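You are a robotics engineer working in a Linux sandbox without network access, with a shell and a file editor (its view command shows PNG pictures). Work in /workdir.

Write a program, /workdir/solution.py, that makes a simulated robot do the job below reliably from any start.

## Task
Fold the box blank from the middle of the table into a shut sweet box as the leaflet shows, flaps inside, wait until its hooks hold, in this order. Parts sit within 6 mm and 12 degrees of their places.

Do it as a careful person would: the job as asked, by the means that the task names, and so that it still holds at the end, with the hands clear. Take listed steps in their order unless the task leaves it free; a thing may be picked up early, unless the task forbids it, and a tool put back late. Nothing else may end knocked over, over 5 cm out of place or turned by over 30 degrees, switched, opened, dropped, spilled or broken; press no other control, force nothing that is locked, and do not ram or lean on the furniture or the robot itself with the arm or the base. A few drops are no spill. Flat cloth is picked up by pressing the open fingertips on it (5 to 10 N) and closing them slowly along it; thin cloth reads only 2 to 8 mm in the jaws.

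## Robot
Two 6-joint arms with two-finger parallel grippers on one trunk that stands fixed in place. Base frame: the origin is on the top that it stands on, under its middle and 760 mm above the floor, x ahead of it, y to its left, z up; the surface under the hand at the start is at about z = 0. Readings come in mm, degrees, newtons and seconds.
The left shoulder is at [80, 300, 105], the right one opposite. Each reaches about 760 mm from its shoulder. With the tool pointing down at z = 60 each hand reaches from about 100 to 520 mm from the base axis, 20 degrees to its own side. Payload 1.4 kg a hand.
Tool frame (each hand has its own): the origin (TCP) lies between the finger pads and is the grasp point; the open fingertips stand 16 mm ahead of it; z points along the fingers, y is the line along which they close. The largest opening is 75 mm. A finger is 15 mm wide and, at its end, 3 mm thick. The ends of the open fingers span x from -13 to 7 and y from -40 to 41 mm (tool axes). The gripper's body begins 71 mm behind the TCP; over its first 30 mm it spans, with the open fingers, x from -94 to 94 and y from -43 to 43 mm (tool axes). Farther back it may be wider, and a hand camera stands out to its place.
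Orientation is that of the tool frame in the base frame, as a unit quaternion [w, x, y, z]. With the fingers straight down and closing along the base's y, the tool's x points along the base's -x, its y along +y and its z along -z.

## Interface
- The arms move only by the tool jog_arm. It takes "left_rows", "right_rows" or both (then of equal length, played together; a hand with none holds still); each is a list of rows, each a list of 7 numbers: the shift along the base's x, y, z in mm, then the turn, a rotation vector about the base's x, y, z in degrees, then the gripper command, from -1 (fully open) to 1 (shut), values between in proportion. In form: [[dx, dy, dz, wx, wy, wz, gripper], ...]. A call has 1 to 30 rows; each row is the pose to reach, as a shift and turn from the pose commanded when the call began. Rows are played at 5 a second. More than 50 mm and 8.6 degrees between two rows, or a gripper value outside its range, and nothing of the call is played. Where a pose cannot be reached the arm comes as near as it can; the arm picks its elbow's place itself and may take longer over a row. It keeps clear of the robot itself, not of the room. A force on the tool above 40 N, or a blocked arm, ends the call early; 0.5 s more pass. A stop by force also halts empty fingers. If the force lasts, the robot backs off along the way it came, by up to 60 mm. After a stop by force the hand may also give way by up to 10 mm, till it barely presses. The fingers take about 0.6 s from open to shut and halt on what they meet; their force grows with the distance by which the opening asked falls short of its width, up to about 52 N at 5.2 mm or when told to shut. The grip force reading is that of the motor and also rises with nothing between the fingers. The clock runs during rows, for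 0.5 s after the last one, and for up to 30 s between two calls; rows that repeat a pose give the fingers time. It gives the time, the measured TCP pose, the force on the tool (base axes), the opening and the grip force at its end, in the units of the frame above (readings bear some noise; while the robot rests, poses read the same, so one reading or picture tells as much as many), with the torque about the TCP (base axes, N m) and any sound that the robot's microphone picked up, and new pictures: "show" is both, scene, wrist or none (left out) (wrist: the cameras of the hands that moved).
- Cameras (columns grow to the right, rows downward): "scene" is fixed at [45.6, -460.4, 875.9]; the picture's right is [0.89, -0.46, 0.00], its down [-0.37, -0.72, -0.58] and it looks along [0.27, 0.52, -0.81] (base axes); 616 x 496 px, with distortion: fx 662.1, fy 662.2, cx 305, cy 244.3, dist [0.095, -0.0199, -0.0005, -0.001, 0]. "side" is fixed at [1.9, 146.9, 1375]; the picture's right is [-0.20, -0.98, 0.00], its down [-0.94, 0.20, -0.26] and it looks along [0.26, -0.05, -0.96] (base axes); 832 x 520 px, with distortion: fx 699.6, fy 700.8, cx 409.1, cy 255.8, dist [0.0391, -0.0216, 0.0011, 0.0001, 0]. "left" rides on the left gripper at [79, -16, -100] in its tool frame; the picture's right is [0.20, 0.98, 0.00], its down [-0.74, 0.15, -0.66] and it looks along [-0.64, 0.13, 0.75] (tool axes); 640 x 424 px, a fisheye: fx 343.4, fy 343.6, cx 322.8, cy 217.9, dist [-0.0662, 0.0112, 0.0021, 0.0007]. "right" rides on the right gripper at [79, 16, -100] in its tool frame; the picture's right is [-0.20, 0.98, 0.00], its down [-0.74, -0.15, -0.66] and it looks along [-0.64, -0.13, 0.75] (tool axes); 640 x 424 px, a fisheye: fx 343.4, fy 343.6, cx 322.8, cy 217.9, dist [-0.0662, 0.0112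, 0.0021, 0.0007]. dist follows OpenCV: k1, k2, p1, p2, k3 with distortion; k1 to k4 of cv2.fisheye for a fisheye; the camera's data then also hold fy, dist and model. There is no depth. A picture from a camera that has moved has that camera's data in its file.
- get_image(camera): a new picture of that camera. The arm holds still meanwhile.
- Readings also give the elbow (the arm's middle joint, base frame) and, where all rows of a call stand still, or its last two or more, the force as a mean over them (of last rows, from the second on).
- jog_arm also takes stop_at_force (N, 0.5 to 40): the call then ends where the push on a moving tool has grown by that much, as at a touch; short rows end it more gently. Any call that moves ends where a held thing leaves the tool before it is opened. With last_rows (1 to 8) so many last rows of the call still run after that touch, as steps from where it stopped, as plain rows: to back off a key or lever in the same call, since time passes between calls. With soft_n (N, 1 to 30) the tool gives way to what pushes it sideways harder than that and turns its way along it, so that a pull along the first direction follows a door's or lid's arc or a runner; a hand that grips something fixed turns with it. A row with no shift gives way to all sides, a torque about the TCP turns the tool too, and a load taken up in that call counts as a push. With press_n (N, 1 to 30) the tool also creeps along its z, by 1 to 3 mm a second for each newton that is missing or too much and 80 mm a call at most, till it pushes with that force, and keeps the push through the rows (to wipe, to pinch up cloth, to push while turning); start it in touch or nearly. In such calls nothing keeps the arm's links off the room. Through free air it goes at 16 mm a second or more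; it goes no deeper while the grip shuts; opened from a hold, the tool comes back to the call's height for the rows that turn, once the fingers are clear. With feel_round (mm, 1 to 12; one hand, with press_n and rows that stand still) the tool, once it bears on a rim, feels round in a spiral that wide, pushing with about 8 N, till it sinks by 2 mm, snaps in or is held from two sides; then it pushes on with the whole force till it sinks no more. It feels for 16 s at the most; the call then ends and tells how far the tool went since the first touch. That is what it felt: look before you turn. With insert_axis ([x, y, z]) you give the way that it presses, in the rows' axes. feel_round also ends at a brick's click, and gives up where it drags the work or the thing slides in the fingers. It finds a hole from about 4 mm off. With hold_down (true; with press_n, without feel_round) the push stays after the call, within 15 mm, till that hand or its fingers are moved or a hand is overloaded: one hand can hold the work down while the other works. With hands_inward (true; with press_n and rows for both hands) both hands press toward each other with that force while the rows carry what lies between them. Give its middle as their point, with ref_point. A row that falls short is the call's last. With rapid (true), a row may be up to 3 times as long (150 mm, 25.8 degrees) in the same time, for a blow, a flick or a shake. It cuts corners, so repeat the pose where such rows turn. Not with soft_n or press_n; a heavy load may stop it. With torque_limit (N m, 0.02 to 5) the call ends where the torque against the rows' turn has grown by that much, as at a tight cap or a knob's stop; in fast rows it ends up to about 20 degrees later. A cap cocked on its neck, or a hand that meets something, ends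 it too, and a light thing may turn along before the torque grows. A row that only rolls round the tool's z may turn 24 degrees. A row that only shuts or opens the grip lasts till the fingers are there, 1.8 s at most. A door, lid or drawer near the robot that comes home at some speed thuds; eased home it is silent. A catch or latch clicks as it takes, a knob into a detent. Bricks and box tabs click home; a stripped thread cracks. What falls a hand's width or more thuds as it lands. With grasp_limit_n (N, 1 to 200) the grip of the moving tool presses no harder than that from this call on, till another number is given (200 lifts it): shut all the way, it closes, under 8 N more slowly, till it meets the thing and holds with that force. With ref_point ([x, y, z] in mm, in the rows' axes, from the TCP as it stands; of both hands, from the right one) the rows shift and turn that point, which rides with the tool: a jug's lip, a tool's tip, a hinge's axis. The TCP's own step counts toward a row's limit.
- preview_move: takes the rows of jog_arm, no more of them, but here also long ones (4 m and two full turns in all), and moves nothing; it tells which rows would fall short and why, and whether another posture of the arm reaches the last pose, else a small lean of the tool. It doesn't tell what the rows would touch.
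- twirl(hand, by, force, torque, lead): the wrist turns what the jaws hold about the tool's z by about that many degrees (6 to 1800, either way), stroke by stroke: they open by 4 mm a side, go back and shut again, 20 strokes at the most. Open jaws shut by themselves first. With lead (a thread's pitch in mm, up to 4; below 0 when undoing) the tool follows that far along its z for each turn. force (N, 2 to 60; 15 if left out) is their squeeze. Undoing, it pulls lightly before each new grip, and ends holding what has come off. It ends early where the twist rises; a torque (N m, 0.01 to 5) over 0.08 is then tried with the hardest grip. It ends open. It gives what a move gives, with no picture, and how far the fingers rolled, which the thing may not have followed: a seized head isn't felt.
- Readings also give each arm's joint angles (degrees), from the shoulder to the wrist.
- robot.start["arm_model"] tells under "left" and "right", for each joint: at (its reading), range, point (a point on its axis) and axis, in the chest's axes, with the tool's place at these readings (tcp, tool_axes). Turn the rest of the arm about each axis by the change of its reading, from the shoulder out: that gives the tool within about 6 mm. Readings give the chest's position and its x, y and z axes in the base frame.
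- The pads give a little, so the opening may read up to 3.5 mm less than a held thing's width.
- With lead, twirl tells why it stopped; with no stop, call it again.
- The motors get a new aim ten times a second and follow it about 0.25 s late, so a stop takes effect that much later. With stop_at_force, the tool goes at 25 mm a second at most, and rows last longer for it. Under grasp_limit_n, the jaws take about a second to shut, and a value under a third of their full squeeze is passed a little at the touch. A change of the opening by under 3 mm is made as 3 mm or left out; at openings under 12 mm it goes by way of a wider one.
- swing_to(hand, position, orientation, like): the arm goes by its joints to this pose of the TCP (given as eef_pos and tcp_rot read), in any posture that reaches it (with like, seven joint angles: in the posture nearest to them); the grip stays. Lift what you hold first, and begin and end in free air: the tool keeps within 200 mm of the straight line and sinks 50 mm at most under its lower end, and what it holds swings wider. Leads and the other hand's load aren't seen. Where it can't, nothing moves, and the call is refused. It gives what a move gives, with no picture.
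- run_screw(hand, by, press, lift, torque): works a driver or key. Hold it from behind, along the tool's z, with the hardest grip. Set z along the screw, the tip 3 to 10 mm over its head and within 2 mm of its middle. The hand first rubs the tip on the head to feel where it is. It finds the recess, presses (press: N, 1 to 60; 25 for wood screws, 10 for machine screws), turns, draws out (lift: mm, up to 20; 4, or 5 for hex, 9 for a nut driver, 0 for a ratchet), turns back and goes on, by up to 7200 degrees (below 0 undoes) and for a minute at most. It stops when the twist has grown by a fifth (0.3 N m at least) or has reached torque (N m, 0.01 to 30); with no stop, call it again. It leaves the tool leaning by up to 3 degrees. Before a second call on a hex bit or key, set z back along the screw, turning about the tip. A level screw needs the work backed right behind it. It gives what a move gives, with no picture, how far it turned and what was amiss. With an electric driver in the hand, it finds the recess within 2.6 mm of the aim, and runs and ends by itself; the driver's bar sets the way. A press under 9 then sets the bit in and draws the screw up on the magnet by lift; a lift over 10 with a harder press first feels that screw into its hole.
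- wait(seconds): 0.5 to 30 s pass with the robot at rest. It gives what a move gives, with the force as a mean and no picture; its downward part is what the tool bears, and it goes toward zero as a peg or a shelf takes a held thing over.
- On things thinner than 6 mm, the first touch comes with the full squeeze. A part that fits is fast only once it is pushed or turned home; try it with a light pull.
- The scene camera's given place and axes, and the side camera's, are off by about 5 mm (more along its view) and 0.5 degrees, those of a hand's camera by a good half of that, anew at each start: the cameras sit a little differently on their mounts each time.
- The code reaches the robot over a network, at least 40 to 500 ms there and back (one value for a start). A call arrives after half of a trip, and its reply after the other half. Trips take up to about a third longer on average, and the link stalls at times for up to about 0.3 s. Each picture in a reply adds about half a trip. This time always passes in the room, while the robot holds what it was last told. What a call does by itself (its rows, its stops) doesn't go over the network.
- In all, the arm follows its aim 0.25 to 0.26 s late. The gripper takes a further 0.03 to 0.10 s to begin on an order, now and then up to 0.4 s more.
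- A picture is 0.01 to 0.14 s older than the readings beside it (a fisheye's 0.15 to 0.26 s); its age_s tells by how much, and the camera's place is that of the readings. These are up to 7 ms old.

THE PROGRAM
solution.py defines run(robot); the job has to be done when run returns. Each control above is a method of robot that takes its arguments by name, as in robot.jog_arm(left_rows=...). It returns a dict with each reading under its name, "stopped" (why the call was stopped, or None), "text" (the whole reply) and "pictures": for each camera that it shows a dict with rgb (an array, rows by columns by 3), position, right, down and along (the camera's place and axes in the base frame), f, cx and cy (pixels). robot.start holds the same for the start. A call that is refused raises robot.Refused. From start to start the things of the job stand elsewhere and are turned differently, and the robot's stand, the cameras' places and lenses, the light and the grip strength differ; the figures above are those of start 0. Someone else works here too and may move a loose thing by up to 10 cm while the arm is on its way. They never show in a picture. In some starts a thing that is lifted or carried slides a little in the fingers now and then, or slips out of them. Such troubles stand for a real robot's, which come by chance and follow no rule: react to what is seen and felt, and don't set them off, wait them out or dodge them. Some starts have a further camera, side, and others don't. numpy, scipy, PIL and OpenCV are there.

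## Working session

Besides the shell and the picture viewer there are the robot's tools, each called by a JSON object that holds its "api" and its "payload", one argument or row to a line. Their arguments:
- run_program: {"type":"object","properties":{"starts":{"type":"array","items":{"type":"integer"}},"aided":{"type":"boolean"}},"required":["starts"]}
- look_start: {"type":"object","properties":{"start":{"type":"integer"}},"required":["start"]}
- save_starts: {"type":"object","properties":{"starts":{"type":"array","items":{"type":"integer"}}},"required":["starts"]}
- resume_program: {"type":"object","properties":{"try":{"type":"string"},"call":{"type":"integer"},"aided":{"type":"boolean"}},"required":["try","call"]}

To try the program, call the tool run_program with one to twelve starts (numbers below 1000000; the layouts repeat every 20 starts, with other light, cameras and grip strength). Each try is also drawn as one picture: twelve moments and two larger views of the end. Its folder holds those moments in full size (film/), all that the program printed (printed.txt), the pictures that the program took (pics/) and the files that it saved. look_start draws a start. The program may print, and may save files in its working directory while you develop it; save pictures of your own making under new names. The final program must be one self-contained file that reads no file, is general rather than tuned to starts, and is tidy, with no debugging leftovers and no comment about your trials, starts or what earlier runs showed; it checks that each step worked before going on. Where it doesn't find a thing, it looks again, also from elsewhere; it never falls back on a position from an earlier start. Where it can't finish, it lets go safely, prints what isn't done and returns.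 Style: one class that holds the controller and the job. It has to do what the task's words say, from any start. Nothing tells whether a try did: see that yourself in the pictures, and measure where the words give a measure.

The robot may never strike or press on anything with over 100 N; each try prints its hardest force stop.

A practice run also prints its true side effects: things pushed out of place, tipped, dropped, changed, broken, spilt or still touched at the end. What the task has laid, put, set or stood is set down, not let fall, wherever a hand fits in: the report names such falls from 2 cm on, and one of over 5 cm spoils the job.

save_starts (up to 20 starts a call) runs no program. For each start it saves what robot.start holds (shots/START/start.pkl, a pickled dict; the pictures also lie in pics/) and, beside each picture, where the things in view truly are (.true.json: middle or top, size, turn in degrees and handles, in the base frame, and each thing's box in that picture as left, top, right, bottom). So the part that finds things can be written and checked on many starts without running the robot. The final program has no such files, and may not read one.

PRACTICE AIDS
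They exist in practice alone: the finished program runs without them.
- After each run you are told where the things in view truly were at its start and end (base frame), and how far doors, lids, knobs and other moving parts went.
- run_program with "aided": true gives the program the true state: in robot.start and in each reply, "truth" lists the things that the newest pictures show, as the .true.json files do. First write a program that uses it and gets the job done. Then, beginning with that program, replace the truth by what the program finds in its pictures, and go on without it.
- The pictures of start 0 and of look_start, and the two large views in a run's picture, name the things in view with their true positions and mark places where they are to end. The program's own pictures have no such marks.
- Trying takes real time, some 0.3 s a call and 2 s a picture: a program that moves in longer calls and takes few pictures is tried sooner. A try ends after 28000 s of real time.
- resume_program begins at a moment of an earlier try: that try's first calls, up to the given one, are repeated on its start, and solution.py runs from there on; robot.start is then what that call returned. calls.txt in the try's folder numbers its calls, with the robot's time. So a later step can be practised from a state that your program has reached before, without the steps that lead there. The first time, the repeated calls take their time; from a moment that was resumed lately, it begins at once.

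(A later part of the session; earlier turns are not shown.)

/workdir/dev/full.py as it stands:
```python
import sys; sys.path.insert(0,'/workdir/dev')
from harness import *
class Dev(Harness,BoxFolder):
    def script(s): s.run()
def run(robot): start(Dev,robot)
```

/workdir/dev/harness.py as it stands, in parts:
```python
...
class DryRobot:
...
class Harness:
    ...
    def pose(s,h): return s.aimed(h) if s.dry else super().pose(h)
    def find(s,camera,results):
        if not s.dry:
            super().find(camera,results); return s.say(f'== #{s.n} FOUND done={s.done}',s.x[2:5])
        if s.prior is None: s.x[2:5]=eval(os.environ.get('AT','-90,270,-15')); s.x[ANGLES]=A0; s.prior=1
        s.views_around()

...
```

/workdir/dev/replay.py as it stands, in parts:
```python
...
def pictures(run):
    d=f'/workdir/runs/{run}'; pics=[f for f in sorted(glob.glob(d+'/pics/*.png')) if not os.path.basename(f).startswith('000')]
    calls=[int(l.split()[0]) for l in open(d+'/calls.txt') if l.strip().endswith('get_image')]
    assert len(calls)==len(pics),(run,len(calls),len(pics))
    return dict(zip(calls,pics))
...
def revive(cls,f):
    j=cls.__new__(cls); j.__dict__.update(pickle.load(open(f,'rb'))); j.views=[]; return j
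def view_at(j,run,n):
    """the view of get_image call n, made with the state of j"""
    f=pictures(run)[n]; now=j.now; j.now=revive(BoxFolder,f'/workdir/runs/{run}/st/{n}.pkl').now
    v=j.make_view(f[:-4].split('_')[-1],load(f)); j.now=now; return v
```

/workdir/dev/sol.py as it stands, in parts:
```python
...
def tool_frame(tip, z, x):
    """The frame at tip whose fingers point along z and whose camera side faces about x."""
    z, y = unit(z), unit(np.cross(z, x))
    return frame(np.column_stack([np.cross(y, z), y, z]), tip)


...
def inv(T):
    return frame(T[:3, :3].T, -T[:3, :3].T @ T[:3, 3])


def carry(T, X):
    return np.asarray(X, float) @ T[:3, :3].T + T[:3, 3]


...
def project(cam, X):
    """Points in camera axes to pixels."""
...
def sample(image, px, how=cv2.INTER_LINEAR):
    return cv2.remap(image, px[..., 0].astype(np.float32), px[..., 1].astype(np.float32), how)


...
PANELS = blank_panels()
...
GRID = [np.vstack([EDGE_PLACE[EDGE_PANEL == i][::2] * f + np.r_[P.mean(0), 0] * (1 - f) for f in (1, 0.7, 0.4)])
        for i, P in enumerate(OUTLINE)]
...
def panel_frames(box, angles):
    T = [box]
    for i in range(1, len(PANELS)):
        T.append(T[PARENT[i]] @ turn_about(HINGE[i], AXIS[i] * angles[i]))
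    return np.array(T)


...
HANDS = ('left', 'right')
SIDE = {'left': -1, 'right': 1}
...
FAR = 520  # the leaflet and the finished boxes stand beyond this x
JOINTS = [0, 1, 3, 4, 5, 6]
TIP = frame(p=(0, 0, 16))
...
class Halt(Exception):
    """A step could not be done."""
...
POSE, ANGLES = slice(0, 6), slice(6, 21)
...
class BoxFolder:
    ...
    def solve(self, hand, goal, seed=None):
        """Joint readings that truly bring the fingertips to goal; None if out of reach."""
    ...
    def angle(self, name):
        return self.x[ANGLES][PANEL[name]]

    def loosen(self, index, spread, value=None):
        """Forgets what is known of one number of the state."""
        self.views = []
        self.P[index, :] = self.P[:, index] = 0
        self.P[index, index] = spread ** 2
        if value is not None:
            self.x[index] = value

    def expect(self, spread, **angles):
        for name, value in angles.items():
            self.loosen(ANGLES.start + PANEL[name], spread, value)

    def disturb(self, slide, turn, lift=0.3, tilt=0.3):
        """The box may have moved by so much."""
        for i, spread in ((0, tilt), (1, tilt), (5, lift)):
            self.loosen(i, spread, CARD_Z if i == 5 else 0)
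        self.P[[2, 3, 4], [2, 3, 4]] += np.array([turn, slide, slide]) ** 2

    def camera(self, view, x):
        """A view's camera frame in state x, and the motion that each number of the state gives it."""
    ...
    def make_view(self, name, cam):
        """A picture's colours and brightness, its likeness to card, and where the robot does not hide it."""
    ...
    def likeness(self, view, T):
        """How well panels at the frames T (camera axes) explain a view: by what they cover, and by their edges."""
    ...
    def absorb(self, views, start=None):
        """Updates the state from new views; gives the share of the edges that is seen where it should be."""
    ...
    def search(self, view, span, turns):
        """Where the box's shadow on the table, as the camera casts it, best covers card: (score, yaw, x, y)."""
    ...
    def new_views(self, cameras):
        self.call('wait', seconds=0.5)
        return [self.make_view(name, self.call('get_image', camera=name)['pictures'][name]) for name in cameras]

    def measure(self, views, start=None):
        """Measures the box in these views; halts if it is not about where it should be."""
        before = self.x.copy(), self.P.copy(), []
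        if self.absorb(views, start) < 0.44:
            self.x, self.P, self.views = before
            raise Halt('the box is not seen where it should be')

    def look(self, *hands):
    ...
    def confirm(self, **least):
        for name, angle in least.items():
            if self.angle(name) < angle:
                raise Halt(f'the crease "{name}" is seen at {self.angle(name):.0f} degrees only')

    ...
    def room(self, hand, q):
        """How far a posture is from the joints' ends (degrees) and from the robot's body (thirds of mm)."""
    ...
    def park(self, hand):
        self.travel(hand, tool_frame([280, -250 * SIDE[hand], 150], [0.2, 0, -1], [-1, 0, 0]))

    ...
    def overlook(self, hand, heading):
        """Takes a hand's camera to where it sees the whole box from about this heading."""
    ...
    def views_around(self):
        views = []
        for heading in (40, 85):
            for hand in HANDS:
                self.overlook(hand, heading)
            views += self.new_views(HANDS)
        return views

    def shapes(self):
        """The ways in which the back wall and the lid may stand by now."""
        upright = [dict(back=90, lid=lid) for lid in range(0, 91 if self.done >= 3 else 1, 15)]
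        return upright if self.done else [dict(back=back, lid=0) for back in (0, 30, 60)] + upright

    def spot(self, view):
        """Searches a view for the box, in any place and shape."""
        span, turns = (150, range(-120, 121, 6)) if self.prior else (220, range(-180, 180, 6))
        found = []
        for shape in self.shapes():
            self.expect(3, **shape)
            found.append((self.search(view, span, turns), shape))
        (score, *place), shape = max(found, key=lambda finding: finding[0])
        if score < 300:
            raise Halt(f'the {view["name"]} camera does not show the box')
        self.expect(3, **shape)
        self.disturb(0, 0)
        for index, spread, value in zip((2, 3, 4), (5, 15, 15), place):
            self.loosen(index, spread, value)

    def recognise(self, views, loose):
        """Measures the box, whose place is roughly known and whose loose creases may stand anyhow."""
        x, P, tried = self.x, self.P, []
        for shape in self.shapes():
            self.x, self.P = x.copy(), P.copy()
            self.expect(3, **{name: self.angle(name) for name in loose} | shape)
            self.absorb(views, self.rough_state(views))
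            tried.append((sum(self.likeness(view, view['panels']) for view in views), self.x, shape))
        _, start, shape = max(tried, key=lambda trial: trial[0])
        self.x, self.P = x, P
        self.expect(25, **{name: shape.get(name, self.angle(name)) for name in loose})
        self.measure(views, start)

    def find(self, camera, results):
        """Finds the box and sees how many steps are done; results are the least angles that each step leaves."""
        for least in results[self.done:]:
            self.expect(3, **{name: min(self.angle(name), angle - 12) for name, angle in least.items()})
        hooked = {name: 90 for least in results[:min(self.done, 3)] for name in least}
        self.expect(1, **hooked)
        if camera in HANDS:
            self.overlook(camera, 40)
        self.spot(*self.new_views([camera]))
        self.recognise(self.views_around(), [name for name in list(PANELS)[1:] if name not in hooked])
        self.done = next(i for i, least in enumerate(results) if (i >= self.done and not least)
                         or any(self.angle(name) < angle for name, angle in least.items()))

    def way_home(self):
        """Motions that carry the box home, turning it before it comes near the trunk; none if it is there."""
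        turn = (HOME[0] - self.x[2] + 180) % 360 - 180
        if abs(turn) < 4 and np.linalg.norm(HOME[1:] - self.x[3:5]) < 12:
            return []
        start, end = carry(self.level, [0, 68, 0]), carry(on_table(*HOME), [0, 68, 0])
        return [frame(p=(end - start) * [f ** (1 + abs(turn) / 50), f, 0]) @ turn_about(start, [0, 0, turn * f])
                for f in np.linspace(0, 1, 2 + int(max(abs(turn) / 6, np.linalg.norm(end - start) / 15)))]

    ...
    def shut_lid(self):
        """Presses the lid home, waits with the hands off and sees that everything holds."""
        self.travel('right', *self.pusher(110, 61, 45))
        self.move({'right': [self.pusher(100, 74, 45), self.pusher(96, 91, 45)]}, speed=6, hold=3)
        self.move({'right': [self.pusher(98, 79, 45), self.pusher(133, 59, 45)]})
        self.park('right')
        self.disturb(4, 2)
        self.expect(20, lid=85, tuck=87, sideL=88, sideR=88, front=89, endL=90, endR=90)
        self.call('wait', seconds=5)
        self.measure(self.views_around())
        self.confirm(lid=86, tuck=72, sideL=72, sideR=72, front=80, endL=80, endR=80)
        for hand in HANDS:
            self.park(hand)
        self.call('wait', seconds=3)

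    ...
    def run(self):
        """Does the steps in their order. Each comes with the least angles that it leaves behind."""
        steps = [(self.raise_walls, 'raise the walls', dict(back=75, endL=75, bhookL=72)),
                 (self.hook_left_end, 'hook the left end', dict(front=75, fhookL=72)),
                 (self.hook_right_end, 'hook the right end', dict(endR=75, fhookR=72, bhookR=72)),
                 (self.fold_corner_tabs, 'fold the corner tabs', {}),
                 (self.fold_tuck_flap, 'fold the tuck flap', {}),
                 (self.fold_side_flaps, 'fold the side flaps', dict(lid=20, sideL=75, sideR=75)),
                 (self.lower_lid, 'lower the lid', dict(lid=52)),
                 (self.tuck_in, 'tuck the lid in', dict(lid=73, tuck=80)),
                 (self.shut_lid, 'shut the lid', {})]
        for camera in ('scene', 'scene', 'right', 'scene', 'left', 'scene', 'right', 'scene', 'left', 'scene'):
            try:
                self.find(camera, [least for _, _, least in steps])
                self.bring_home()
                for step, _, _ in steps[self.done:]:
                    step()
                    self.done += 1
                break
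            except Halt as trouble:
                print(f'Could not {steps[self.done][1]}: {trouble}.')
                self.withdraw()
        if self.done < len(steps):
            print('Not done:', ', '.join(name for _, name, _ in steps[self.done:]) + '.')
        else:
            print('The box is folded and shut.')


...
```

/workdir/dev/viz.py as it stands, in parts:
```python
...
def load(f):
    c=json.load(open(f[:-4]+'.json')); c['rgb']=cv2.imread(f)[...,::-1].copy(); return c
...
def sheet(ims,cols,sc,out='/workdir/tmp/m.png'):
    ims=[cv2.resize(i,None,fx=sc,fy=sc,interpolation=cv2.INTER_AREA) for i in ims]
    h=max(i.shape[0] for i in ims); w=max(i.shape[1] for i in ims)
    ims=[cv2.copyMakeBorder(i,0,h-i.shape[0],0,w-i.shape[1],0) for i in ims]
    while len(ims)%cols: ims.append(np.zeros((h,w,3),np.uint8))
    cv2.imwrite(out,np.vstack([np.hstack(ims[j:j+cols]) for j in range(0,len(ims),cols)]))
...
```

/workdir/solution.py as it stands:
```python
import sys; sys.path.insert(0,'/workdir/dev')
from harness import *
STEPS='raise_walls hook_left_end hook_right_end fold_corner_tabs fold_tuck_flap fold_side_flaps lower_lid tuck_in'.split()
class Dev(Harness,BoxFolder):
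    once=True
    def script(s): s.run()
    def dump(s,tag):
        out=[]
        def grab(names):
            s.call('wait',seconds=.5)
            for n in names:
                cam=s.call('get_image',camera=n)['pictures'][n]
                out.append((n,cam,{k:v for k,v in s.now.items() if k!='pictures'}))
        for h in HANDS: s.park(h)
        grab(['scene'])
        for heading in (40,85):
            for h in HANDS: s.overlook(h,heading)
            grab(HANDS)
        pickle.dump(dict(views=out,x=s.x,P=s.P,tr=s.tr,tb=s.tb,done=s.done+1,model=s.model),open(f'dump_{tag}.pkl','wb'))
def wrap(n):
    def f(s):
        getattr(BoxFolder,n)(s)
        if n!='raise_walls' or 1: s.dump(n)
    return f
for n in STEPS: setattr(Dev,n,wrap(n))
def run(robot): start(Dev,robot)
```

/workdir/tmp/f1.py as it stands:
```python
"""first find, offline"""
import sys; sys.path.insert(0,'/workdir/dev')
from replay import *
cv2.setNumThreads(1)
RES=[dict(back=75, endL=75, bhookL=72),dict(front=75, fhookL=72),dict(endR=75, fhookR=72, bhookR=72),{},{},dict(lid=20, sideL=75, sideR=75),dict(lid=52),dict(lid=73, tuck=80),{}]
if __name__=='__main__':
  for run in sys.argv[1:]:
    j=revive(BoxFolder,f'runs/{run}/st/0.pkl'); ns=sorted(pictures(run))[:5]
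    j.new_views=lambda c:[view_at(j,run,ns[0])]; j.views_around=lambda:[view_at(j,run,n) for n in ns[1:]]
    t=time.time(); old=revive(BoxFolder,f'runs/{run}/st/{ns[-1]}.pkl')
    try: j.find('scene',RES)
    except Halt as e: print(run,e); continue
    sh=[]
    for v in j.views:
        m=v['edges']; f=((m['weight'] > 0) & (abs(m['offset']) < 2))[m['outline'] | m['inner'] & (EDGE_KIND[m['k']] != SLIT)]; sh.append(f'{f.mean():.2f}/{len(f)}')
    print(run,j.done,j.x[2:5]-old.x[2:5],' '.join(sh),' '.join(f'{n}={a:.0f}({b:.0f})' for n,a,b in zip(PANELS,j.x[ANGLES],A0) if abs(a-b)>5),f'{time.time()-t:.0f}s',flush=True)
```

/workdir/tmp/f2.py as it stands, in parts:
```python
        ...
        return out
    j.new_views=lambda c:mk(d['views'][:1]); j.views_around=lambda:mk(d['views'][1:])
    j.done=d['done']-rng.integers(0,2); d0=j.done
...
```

```bash
cd /workdir; cat > tmp/f3.py <<'E'
"""spot on dumps"""
import sys; sys.path.insert(0,'/workdir/dev'); sys.path.insert(0,'/workdir/tmp')
from replay import *
from f1 import RES
cv2.setNumThreads(1)
rng=np.random.default_rng(int(sys.argv[1])); ims=[]
for f in sorted(sum((glob.glob(f'runs/{r}/dump_*.pkl') for r in sys.argv[2:]),[])):
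    d=pickle.load(open(f,'rb')); j=BoxFolder(DryRobot()); j.model=d['model']; j.x=d['x'].copy(); j.P=d['P'].copy(); j.prior=(1,1)
    n,cam,j.now=d['views'][0]; v=j.make_view(n,cam)
    j.done=d['done']-rng.integers(0,2); d0=j.done
    a=rng.uniform(0,360); r=rng.uniform(0,100); j.x[2:5]+=[rng.normal(0,20),r*cos(a),r*sin(a)]
    j.x[ANGLES][1:]+=rng.normal(0,12,14); j.expect(1,**{name: 90 for least in RES[:min(j.done, 3)] for name in least})
    j.spot(v); e=j.x[2:5]-d['x'][2:5]
    print(f[14:17],f[23:-4],d0,e,'back %.0f lid %.0f (%.0f)'%(j.angle('back'),j.angle('lid'),d['tr']['lid']))
    if abs(e[0])>10 or abs(e[1:]).max()>25:
        im=cam['rgb'][...,::-1].copy(); T=inv(j.camera(v,j.x)[0])@panel_frames(j.box,j.x[ANGLES])
        for F,b in zip(T,BORDER): cv2.polylines(im,[project(cam,carry(F,b)).round().astype(np.int32)],True,(0,0,255))
        ims+=[im,cv2.cvtColor((127+127*v['evidence']).astype(np.uint8),8)]
if ims: sheet(ims[:8],4,.6)
E
python tmp/f3.py 1 043_start114;  python tmp/f3.py 2 043_start217
```

```text
114 fold_corner_tabs 4 [-2.1 -4.3 -7.4] back 90 lid 0 (-4)
114 fold_side_flaps 5 [  0.2  -7.4 -13.9] back 90 lid 30 (29)
114 fold_tuck_flap 5 [ 3.3 -0.2 -8.2] back 90 lid 0 (-3)
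114 hook_left_end 2 [ 2.6 -0.1 -7.4] back 90 lid 0 (-6)
114 hook_right_end 3 [-3.  -8.6 -8. ] back 90 lid 0 (-6)
114 lower_lid 7 [ -0.5  -7.1 -14.9] back 90 lid 60 (58)
114 raise_walls 0 [ -0.9 -12.  -17. ] back 90 lid 0 (-6)
114 tuck_in 7 [-2.  -7.9 -6.3] back 90 lid 75 (66)
217 fold_corner_tabs 3 [ -0.8  38.6 -15.3] back 90 lid 0 (-3)
217 fold_side_flaps 6 [ -1.2  18.5 -12.2] back 90 lid 30 (31)
217 fold_tuck_flap 5 [ 1.4 37.  -6.2] back 90 lid 0 (-3)
217 hook_left_end 2 [ 2.  34.6 -6.1] back 90 lid 0 (-6)
217 hook_right_end 3 [-2.4 48.1 32.6] back 90 lid 0 (-6)
217 lower_lid 6 [142.6  -6.7  27.9] back 90 lid 90 (58)
217 raise_walls 0 [ 1.4 63.9  9.3] back 90 lid 0 (-6)
217 tuck_in 8 [-43.4 -17.3  24.4] back 90 lid 0 (80)
```

View /workdir/tmp/m.png

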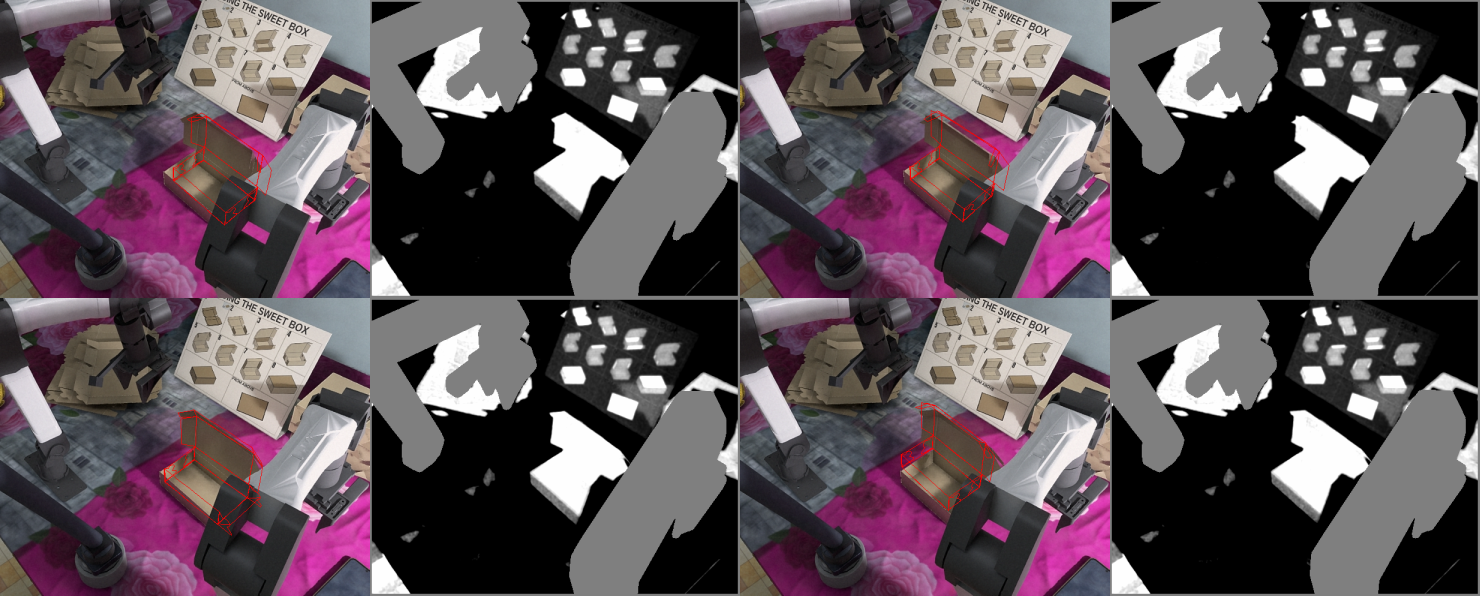

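```bash
cd /workdir; python - <<'E'
import sys; sys.path.insert(0,'/workdir/dev')
from replay import *
cams=[]
for d in sorted(glob.glob('runs/0[34][3789]*')+glob.glob('runs/042*')):
    try: cams.append((d,load(d+'/pics/000_scene.png')))
    except Exception: pass
P=np.array([c['position'] for _,c in cams]); print(len(P),P.min(0),P.max(0))
d=pickle.load(open('runs/043_start217/dump_fold_tuck_flap.pkl','rb')); j=BoxFolder(DryRobot()); j.model=d['model']; j.x=d['x'].copy(); j.now=dict(d['views'][0][2])
X=np.vstack(list(map(carry,panel_frames(j.box,j.x[ANGLES]),GRID)))
for p,zx in [((280,-250,150),.2),((398,-298,115),0),((280,-350,150),.2),((330,-380,150),.2),((280,-420,150),.2),((250,-470,150),.2),((330,-450,150),.2)]:
    q=j.solve('right',tool_frame(p,[zx,0,-1],[-1,0,0])); a=np.zeros(7); a[JOINTS]=q; j.now['right_joint angles']=a; r=[]
    for _,c in cams[::3]:
        v=j.make_view('scene',c); px=project(c,carry(inv(v['given']),X)); r.append(1-sample(v['free'],px[:,None],0).mean())
    print(p,'room %.0f'%j.room('right',q),'hidden mean %.2f max %.2f'%(np.mean(r),np.max(r)))
E
python - <<'E'
import json,glob,collections
import numpy as np
R=collections.defaultdict(list)
for f in glob.glob('/workdir/shots/*/pics/*scene.true.json')+glob.glob('/workdir/shots/*/pics/*side.true.json')+glob.glob('/workdir/shots/*/pics/*right.true.json'):
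    t=json.load(open(f)); t=t if isinstance(t,list) else t.get('things',t)
    for o in t:
        c=o.get('centre') or o.get('top') or o.get('middle')
        if c and c[1]<-250: R[o['name']].append([*c,*(o.get('size') or [0,0,0])])
for k,v in R.items(): v=np.array(v); print(k,len(v),v.min(0).round(),v.max(0).round())
E
```

```text
30 [-227.6 -755.7  626.9] [ 976.9  223.  1501.2]
(280, -250, 150) room 16 hidden mean 0.16 max 0.52
(398, -298, 115) room 9 hidden mean 0.00 max 0.01
(280, -350, 150) room 16 hidden mean 0.06 max 0.59
(330, -380, 150) room 17 hidden mean 0.03 max 0.29
(280, -420, 150) room 15 hidden mean 0.05 max 0.46
(250, -470, 150) room 14 hidden mean 0.04 max 0.44
(330, -450, 150) room 15 hidden mean 0.01 max 0.08
mobile phone 51 [ 311. -428.    5.   76.    9.  164.] [ 361. -378.    5.   76.    9.  164.]
near lid side flap 39 [ 603. -311.  139.    0.    0.    0.] [ 603. -261.  139.    0.    0.    0.]
```

View /workdir/start0/pics/000_side.png

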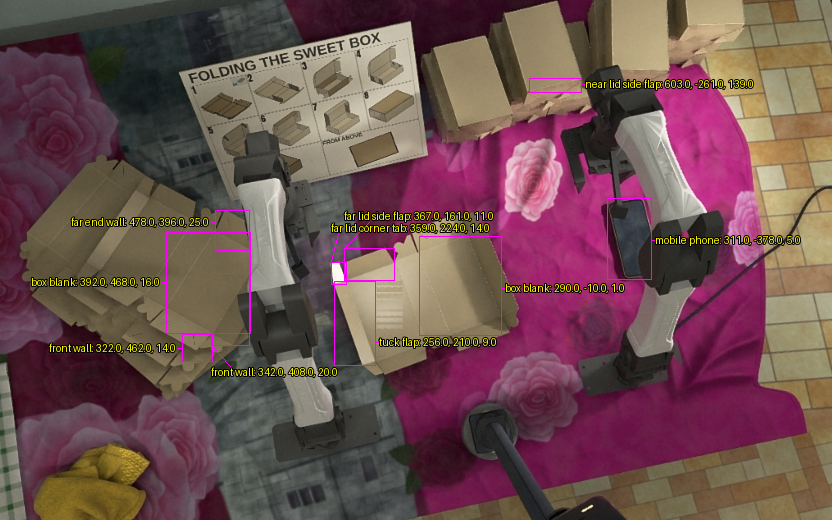

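```bash
cd /workdir; python - <<'E'
s=open('dev/sol.py').read()
s=s.replace("tool_frame([280, -250 * SIDE[hand], 150], [0.2, 0, -1], [-1, 0, 0])","tool_frame([410, -300 * SIDE[hand], 140], [0.25, 0, -1], [-1, 0, 0])")
s=s.replace('''    def measure(self, views, start=None):
        """Measures the box in these views; halts if it is not about where it should be."""
        before = self.x.copy(), self.P.copy(), []
        if self.absorb(views, start) < 0.44:
            self.x, self.P, self.views = before
            raise Halt('the box is not seen where it should be')
''','''    @contextlib.contextmanager
    def tentatively(self):
        """Takes back what was learnt if a halt follows."""
        before = self.x.copy(), self.P.copy(), []
        try:
            yield
        except Halt:
            self.x, self.P, self.views = before
            raise

    def measure(self, views, start=None):
        """Measures the box in these views; halts if it is not about where it should be."""
        with self.tentatively():
            if self.absorb(views, start) < 0.44:
                raise Halt('the box is not seen where it should be')
''')
a=s.index('    def spot'); b=s.index('    def recognise')
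s=s[:a]+'''    def spot(self, view):
        """Searches a view for the box in any shape, first far and wide, then round the place found."""
        wide = (150, range(-120, 121, 6)) if self.prior else (220, range(-180, 180, 6))
        for span, turns in (wide, (60, range(-12, 13, 3))):
            found = []
            for shape in self.shapes():
                self.expect(3, **shape)
                found.append((self.search(view, span, turns), shape))
            (score, *place), shape = max(found, key=lambda finding: finding[0])
            if score < 300:
                raise Halt(f'the {view["name"]} camera does not show the box')
            for index, spread, value in zip((2, 3, 4), (5, 15, 15), place):
                self.loosen(index, spread, value)
        self.expect(3, **shape)
        self.disturb(0, 0)

'''+s[b:]
s=s.replace('''        self.spot(*self.new_views([camera]))
        self.recognise(self.views_around(), [name for name in list(PANELS)[1:] if name not in hooked])
''','''        with self.tentatively():
            self.spot(*self.new_views([camera]))
            self.recognise(self.views_around(), [name for name in list(PANELS)[1:] if name not in hooked])
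''')
open('dev/sol.py','w').write(s)
E
python - <<'E'
import sys; sys.path.insert(0,'/workdir/dev')
from replay import *
cams=[]
for d in sorted(glob.glob('/workdir/runs/0[34][3789]*')+glob.glob('/workdir/runs/042*')):
    try: cams.append((d,load(d+'/pics/000_scene.png')))
    except Exception: pass
d=pickle.load(open('/workdir/runs/043_start217/dump_fold_tuck_flap.pkl','rb')); j=BoxFolder(DryRobot()); j.model=d['model']; j.x=d['x'].copy(); j.now=dict(d['views'][0][2])
X=np.vstack(list(map(carry,panel_frames(j.box,j.x[ANGLES]),GRID)))
for p,zx in [((410,300,140),.25),((400,310,130),.15),((400,330,130),.15)]:
    for h in HANDS:
        q=j.solve(h,tool_frame([p[0],-p[1]*SIDE[h],p[2]],[zx,0,-1],[-1,0,0])); a=np.zeros(7); a[JOINTS]=q; j.now[h+'_joint angles']=a
    r=[]
    for _,c in cams:
        v=j.make_view('scene',c); px=project(c,carry(inv(v['given']),X)); r.append(1-sample(v['free'],px[:,None],0).mean())
    print(p,'room %.0f'%j.room('right',q),'hidden mean %.2f'%np.mean(r),np.sort(r)[-4:].round(2).tolist())
E
export OMP_NUM_THREADS=1 OPENBLAS_NUM_THREADS=1
(python tmp/f2.py 1 043_start114 > tmp/e1 2>&1 &) ; python tmp/f2.py 2 043_start217 2>&1; sleep 20; cat tmp/e1
```

```text
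(410, 300, 140) room 21 hidden mean 0.03 [0.11, 0.12, 0.14, 0.21]
(400, 310, 130) room 17 hidden mean 0.01 [0.03, 0.03, 0.06, 0.12]
(400, 330, 130) room 16 hidden mean 0.00 [0.0, 0.0, 0.03, 0.04]
217 fold_corner_tabs 3>3(4) [ 0.1  2.6 -1.2] 0.79 0.69 0.78 0.67  8s
217 fold_side_flaps 6>6(6) [-0.3  2.2 -1.2] 0.79 0.54 0.70 0.70  8s
217 fold_tuck_flap 5>5(5) [-0.   1.1 -1.5] 0.77 0.69 0.77 0.70  8s
217 hook_left_end 2>2(2) [-0.4  4.5 -2. ] 0.77 0.67 0.75 0.71 fhookR=35(1) cornerR=26(15) 7s
217 hook_right_end 3>3(3) [0.3 4.1 1.4] 0.78 0.68 0.83 0.65 cornerR=29(15) 8s
runs/043_start217/dump_lower_lid.pkl the box is not seen where it should be
runs/043_start217/dump_raise_walls.pkl the box is not seen where it should be
runs/043_start217/dump_tuck_in.pkl the box is not seen where it should be
114 fold_corner_tabs 4>4(4) [ 0.  -0.3 -1.2] 0.84 0.87 0.77 0.74  8s
114 fold_side_flaps 5>6(6) [-0.2 -0.8 -1.1] 0.82 0.80 0.79 0.76  8s
114 fold_tuck_flap 5>5(5) [ 0.1 -0.8 -0.3] 0.85 0.86 0.79 0.79  8s
114 hook_left_end 2>2(2) [-0.1 -0.2  0. ] 0.83 0.89 0.77 0.72 cornerL=48(40) 7s
114 hook_right_end 3>3(3) [ 0.1 -0.4 -1.5] 0.86 0.86 0.79 0.71 cornerR=-4(15) 8s
114 lower_lid 7>7(7) [-0.2  1.  -2.4] 0.80 0.88 0.79 0.78  7s
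114 raise_walls 0>1(1) [ 0.2 -1.7 -0.2] 0.82 0.89 0.85 0.74 cornerL=12(41) 12s
114 tuck_in 7>7(8) [-0.3 -1.1 -2.2] 0.78 0.84 0.82 0.75  8s
```

```bash
cd /workdir; sed -i 's/tool_frame(\[410, -300 \* SIDE\[hand\], 140\], \[0.25, 0, -1\]/tool_frame([400, -330 * SIDE[hand], 135], [0.15, 0, -1]/' dev/sol.py; grep -n "400, -330" dev/sol.py
sed -e "s/mk(d\['views'\]\[:1\])/mk([d['views'][1+int(sys.argv[1])%2]])/" tmp/f2.py > tmp/f2h.py
export OMP_NUM_THREADS=1 OPENBLAS_NUM_THREADS=1
(python tmp/f2h.py 1 043_start114 043_start217 > tmp/e1 2>&1 &) ; python tmp/f2h.py 2 043_start217 043_start218 2>&1 | cut -c1-110; sleep 10; cut -c1-110 tmp/e1
```

```text
810:        self.travel(hand, tool_frame([400, -330 * SIDE[hand], 135], [0.15, 0, -1], [-1, 0, 0]))
217 fold_corner_tabs 3>3(4) [ 0.3  1.8 -0.4] 0.79 0.69 0.78 0.68  9s
217 fold_side_flaps 6>6(6) [0.1 1.6 0.7] 0.79 0.54 0.71 0.70  8s
runs/043_start217/dump_fold_tuck_flap.pkl the box is not seen where it should be
runs/043_start217/dump_hook_left_end.pkl the box is not seen where it should be
runs/043_start217/dump_hook_right_end.pkl the box is not seen where it should be
217 lower_lid 6>7(7) [ 0.1  0.6 -0.9] 0.74 0.66 0.84 0.75  7s
217 raise_walls 0>1(1) [-0.2  3.3  0.6] 0.86 0.86 0.75 0.78 cornerR=33(16) 12s
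217 tuck_in 8>8(8) [ 0.   0.5 -1.1] 0.74 0.64 0.66 0.63 sideR=75(89) sideL=82(88) 7s
218 fold_corner_tabs 4>4(4) [ 0.4 -0.1 -1.4] 0.81 0.71 0.77 0.76  8s
218 fold_side_flaps 6>6(6) [-0.2 -0.1 -0.4] 0.84 0.68 0.80 0.78  8s
runs/043_start218/dump_fold_tuck_flap.pkl the box is not seen where it should be
218 hook_left_end 1>2(2) [ 0.3  1.3 -0.9] 0.79 0.76 0.76 0.75 cornerR=29(15) cornerL=56(40) 8s
218 hook_right_end 2>3(3) [ 0.5  0.5 -0.9] 0.82 0.77 0.82 0.73 cornerL=20(39) 7s
218 lower_lid 7>7(7) [ 0.1  0.7 -0.9] 0.73 0.75 0.81 0.76  8s
218 raise_walls 0>1(1) [ 0.2 -0.5 -0.2] 0.83 0.84 0.78 0.83  12s
218 tuck_in 8>8(8) [-0.3  0.7 -1.7] 0.79 0.68 0.70 0.74 tuck=102(94) sideR=76(89) sideL=77(89) 7s
runs/043_start114/dump_fold_corner_tabs.pkl the box is not seen where it should be
114 fold_side_flaps 5>6(6) [-0.3 -0.3 -0.5] 0.82 0.80 0.79 0.77  8s
runs/043_start114/dump_fold_tuck_flap.pkl the box is not seen where it should be
114 hook_left_end 2>2(2) [-0.1 -0.1  0.6] 0.83 0.90 0.76 0.71 cornerL=48(40) 6s
114 hook_right_end 3>3(3) [ 0.2  0.1 -0.3] 0.87 0.86 0.80 0.72 cornerR=-4(15) 8s
114 lower_lid 7>7(7) [-0.1  1.5 -1.4] 0.81 0.87 0.77 0.78  7s
114 raise_walls 0>1(1) [ 0.2 -1.1  1.5] 0.82 0.89 0.85 0.74 cornerL=12(41) 12s
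114 tuck_in 7>7(8) [-0.2 -0.6 -1.7] 0.78 0.84 0.82 0.75  7s
runs/043_start217/dump_fold_corner_tabs.pkl the box is not seen where it should be
217 fold_side_flaps 6>6(6) [-0.4  1.3 -0.3] 0.79 0.56 0.70 0.71  9s
runs/043_start217/dump_fold_tuck_flap.pkl the box is not seen where it should be
runs/043_start217/dump_hook_left_end.pkl the box is not seen where it should be
runs/043_start217/dump_hook_right_end.pkl the box is not seen where it should be
217 lower_lid 6>7(7) [ 0.1  0.1 -0.4] 0.74 0.66 0.84 0.75  8s
217 raise_walls 0>1(1) [-0.2  2.2  1.6] 0.87 0.87 0.75 0.80 cornerR=22(16) 12s
217 tuck_in 7>8(8) [-0.1  0.8 -1. ] 0.75 0.63 0.67 0.64 sideR=76(89) sideL=81(88) 8s
```

```bash
cd /workdir; python - <<'E'
s=open('dev/sol.py').read()
s=s.replace("range(-120, 121, 6)) if self.prior else","range(-120, 121, 6)) if self.done else")
a=s.index('    def find(self'); b=s.index('    def way_home')
s=s[:a]+'''    def find(self, results):
        """Finds the box and sees how many steps are done; results are the least angles that each step leaves."""
        for least in results[self.done:]:
            self.expect(3, **{name: min(self.angle(name), angle - 12) for name, angle in least.items()})
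        hooked = {name: 90 for least in results[:min(self.done, 3)] for name in least}
        self.expect(1, **hooked)
        self.disturb(15, 5)
        for camera in ('scene', None, 'right', 'left'):
            with contextlib.suppress(Halt), self.tentatively():
                if camera in HANDS:
                    self.overlook(camera, 40)
                if camera:
                    self.spot(*self.new_views([camera]))
                self.recognise(self.views_around(), [name for name in list(PANELS)[1:] if name not in hooked])
                break
        else:
            raise Halt('no camera shows the box')
        self.done = next(i for i, least in enumerate(results) if (i >= self.done and not least)
                         or any(self.angle(name) < angle for name, angle in least.items()))

'''+s[b:]
s=s.replace('''        for camera in ('scene', 'scene', 'right', 'scene', 'left', 'scene', 'right', 'scene', 'left', 'scene'):
            try:
                self.find(camera, [least''','''        for _ in range(ATTEMPTS):
            try:
                self.find([least''')
s=s.replace("JOINTS = [0, 1, 3","ATTEMPTS = 10\nJOINTS = [0, 1, 3")
open('dev/sol.py','w').write(s)
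h=open('dev/harness.py').read()
h=h.replace("def find(s,camera,results)","def find(s,results)").replace("super().find(camera,results)","super().find(results)")
open('dev/harness.py','w').write(h)
E
sed -i "s/j.find('scene',RES)/j.find(RES)/" tmp/f1.py tmp/f2.py
cat > tmp/f4.py <<'E'
"""final check, offline, on logged final surveys"""
import sys; sys.path.insert(0,'/workdir/dev')
from replay import *
cv2.setNumThreads(1)
for run in sys.argv[1:]:
    ns=sorted(pictures(run))[-4:]; j=revive(BoxFolder,f'runs/{run}/st/{ns[0]}.pkl')
    if j.done!=8: continue
    j.expect(20, lid=85, tuck=87, sideL=88, sideR=88, front=89, endL=90, endR=90)
    q=j.absorb([view_at(j,run,n) for n in ns])
    print(run,f'{q:.2f}',' '.join(f'{n}={j.angle(n):.0f}({j.tr[n]:.0f})' for n in 'lid tuck sideL sideR front endL endR'.split()),flush=True)
E
export OMP_NUM_THREADS=1 OPENBLAS_NUM_THREADS=1
(python tmp/f4.py $(cd runs; ls -d 039*) > tmp/e1 2>&1 &) ; python tmp/f4.py $(cd runs; ls -d 037* 042* 043*) 2>&1; sleep 5; cat tmp/e1
```

```text
043_start108 0.77 lid=91(93) tuck=82(85) sideL=80(89) sideR=80(89) front=89(89) endL=91(90) endR=93(90)
043_start114 0.76 lid=67(68) tuck=32(26) sideL=88(88) sideR=67(88) front=89(89) endL=91(90) endR=87(90)
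043_start217 0.62 lid=93(93) tuck=93(84) sideL=79(89) sideR=79(89) front=90(89) endL=88(90) endR=92(90)
043_start218 0.73 lid=92(93) tuck=106(85) sideL=77(89) sideR=77(89) front=89(89) endL=90(90) endR=93(90)
```

```bash
cd /workdir; sed -i 's/if j.done!=8: continue/if j.done<7: continue/' tmp/f4.py; python - <<'E'
s=open('dev/sol.py').read()
s=s.replace("self.confirm(lid=86, tuck=72, sideL=72, sideR=72,","self.confirm(lid=86, tuck=70, sideL=64, sideR=64,")
s=s.replace("dict(lid=20, sideL=75, sideR=75)","dict(lid=20, sideL=64, sideR=64)").replace("'tuck the lid in', dict(lid=73, tuck=80)","'tuck the lid in', dict(lid=73, tuck=70)")
open('dev/sol.py','w').write(s)
E
export OMP_NUM_THREADS=1 OPENBLAS_NUM_THREADS=1
(python tmp/f4.py $(cd runs; ls -d 039*) > tmp/e1 2>&1 &) ; python tmp/f4.py $(cd runs; ls -d 037* 042* ) 2>&1; sleep 15; cat tmp/e1; cp dev/full.py solution.py; cat tmp/dry.py | head -20
```

```text
042_start202 0.72 lid=91(93) tuck=68(85) sideL=87(89) sideR=80(89) front=90(89) endL=91(90) endR=93(90)
042_start227 0.63 lid=90(92) tuck=92(86) sideL=79(89) sideR=80(89) front=89(89) endL=91(90) endR=94(90)
039_start103 0.75 lid=91(92) tuck=67(86) sideL=79(89) sideR=79(89) front=90(89) endL=91(90) endR=94(90)
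039_start105 0.73 lid=91(93) tuck=92(85) sideL=76(89) sideR=80(89) front=89(89) endL=89(90) endR=93(90)
039_start106 0.74 lid=91(92) tuck=70(86) sideL=83(89) sideR=79(89) front=91(89) endL=90(90) endR=90(90)
039_start108 0.80 lid=90(92) tuck=77(86) sideL=75(89) sideR=79(89) front=89(89) endL=91(90) endR=94(90)
039_start109 0.73 lid=92(93) tuck=87(85) sideL=76(89) sideR=81(89) front=88(89) endL=89(90) endR=93(90)
039_start110 0.81 lid=91(92) tuck=79(86) sideL=73(89) sideR=80(89) front=89(89) endL=91(90) endR=89(90)
import sys; sys.path.insert(0,'dev'); sys.path.insert(0,'.')
from harness import *
import solution
j=solution.Dev(DryRobot()); j.dry=True; j.frames=[]
try: j.script()
except Halt as e: print('HALT',e)
except SystemExit: pass
print('time',j.time); pickle.dump(j.frames,open('tmp/frames.pkl','wb'))
```

```bash
cd /workdir; cat tmp/e1 | tail -2; cat > tmp/f5.py <<'E'
import sys; sys.path.insert(0,'/workdir/dev')
from replay import *
cv2.setNumThreads(1)
for run in sys.argv[1:]:
    ns=sorted(pictures(run))[-4:]; j=revive(BoxFolder,f'runs/{run}/st/{ns[0]}.pkl')
    j.expect(20, lid=85); j.expect(1,tuck=87, sideL=88, sideR=88); j.expect(5,front=89, endL=90, endR=90)
    q=j.absorb([view_at(j,run,n) for n in ns])
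    for n in ('tuck','sideL','sideR'):
        A=j.x[ANGLES].copy(); m=[]
        for A[PANEL[n]] in range(88,20,-6): m.append(sum(j.likeness(v,panel_frames(v['panels'][0],A)) for v in j.views))
        print(run,n,(np.array(m)-m[0]).round().astype(int))
E
python tmp/f5.py 042_start202 039_start103 039_start106 039_start110 043_start114
```

```text
039_start115 0.66 lid=91(91) tuck=80(87) sideL=76(89) sideR=79(89) front=91(89) endL=91(90) endR=89(90)
039_start116 0.72 lid=92(93) tuck=68(85) sideL=75(89) sideR=80(89) front=89(89) endL=89(90) endR=92(90)
042_start202 tuck [   0   17   29   49  -71 -170 -246 -265 -283 -298 -317 -331]
042_start202 sideL [   0   22   14  -53 -108 -129 -144 -157 -166 -183 -172 -259]
042_start202 sideR [   0   27   14  -65 -100 -137 -150 -162 -165 -188 -207 -221]
039_start103 tuck [   0   23   25   21  -72 -151 -224 -243 -260 -274 -296 -308]
039_start103 sideL [   0   20   11  -59  -83 -130 -139 -152 -158 -178 -205 -264]
039_start103 sideR [   0   25   12  -52  -88 -134 -146 -157 -163 -191 -206 -221]
039_start106 tuck [   0   12   19  -35  -66 -148 -189 -203 -224 -244 -266 -288]
039_start106 sideL [   0  -12  -43  -30  -37  -87  -98 -104 -108 -120 -127 -115]
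039_start106 sideR [   0   24    3  -18  -39  -98 -110 -116 -118 -123 -121 -192]
039_start110 tuck [   0   28   41   14  -66 -113 -181 -197 -213 -227 -249 -277]
039_start110 sideL [   0    4   42  -16  -54 -124 -131 -143 -150 -161 -170 -209]
039_start110 sideR [   0   35   20  -59  -90 -138 -154 -167 -175 -186 -174 -261]
043_start114 tuck [  0  35  48  53  38  21  26  35  45  72  95 112]
043_start114 sideL [   0  -14  -20  -29  -49  -75  -87  -99 -106 -107 -110  -89]
043_start114 sideR [  0   3   1   5  -1 -22 -47 -70 -79 -83 -84 -65]
```

```bash
cd /workdir; sed -i 's/self.confirm(lid=86, tuck=70, sideL=64, sideR=64,/self.confirm(lid=86, tuck=58, sideL=64, sideR=64,/' dev/sol.py; AT=9,290,-10 python tmp/dry.py > tmp/dry.txt 2>&1; tail -3 tmp/dry.txt; grep -E "park" tmp/dry.txt | cut -c1-170; cp dev/sol.py dev/sol_v5.py
```

```text
Could not shut the lid: the crease "lid" is seen at 85 degrees only.
== #0 HALT step 8: the crease "lid" is seen at 85 degrees only
time 373.50000000000074
4 park:811/travel:733 l rows 11 margin 12 
12 park:811/travel:733 l rows 1 margin 12 
128 park:811/travel:733 r rows 12 margin 12 
```

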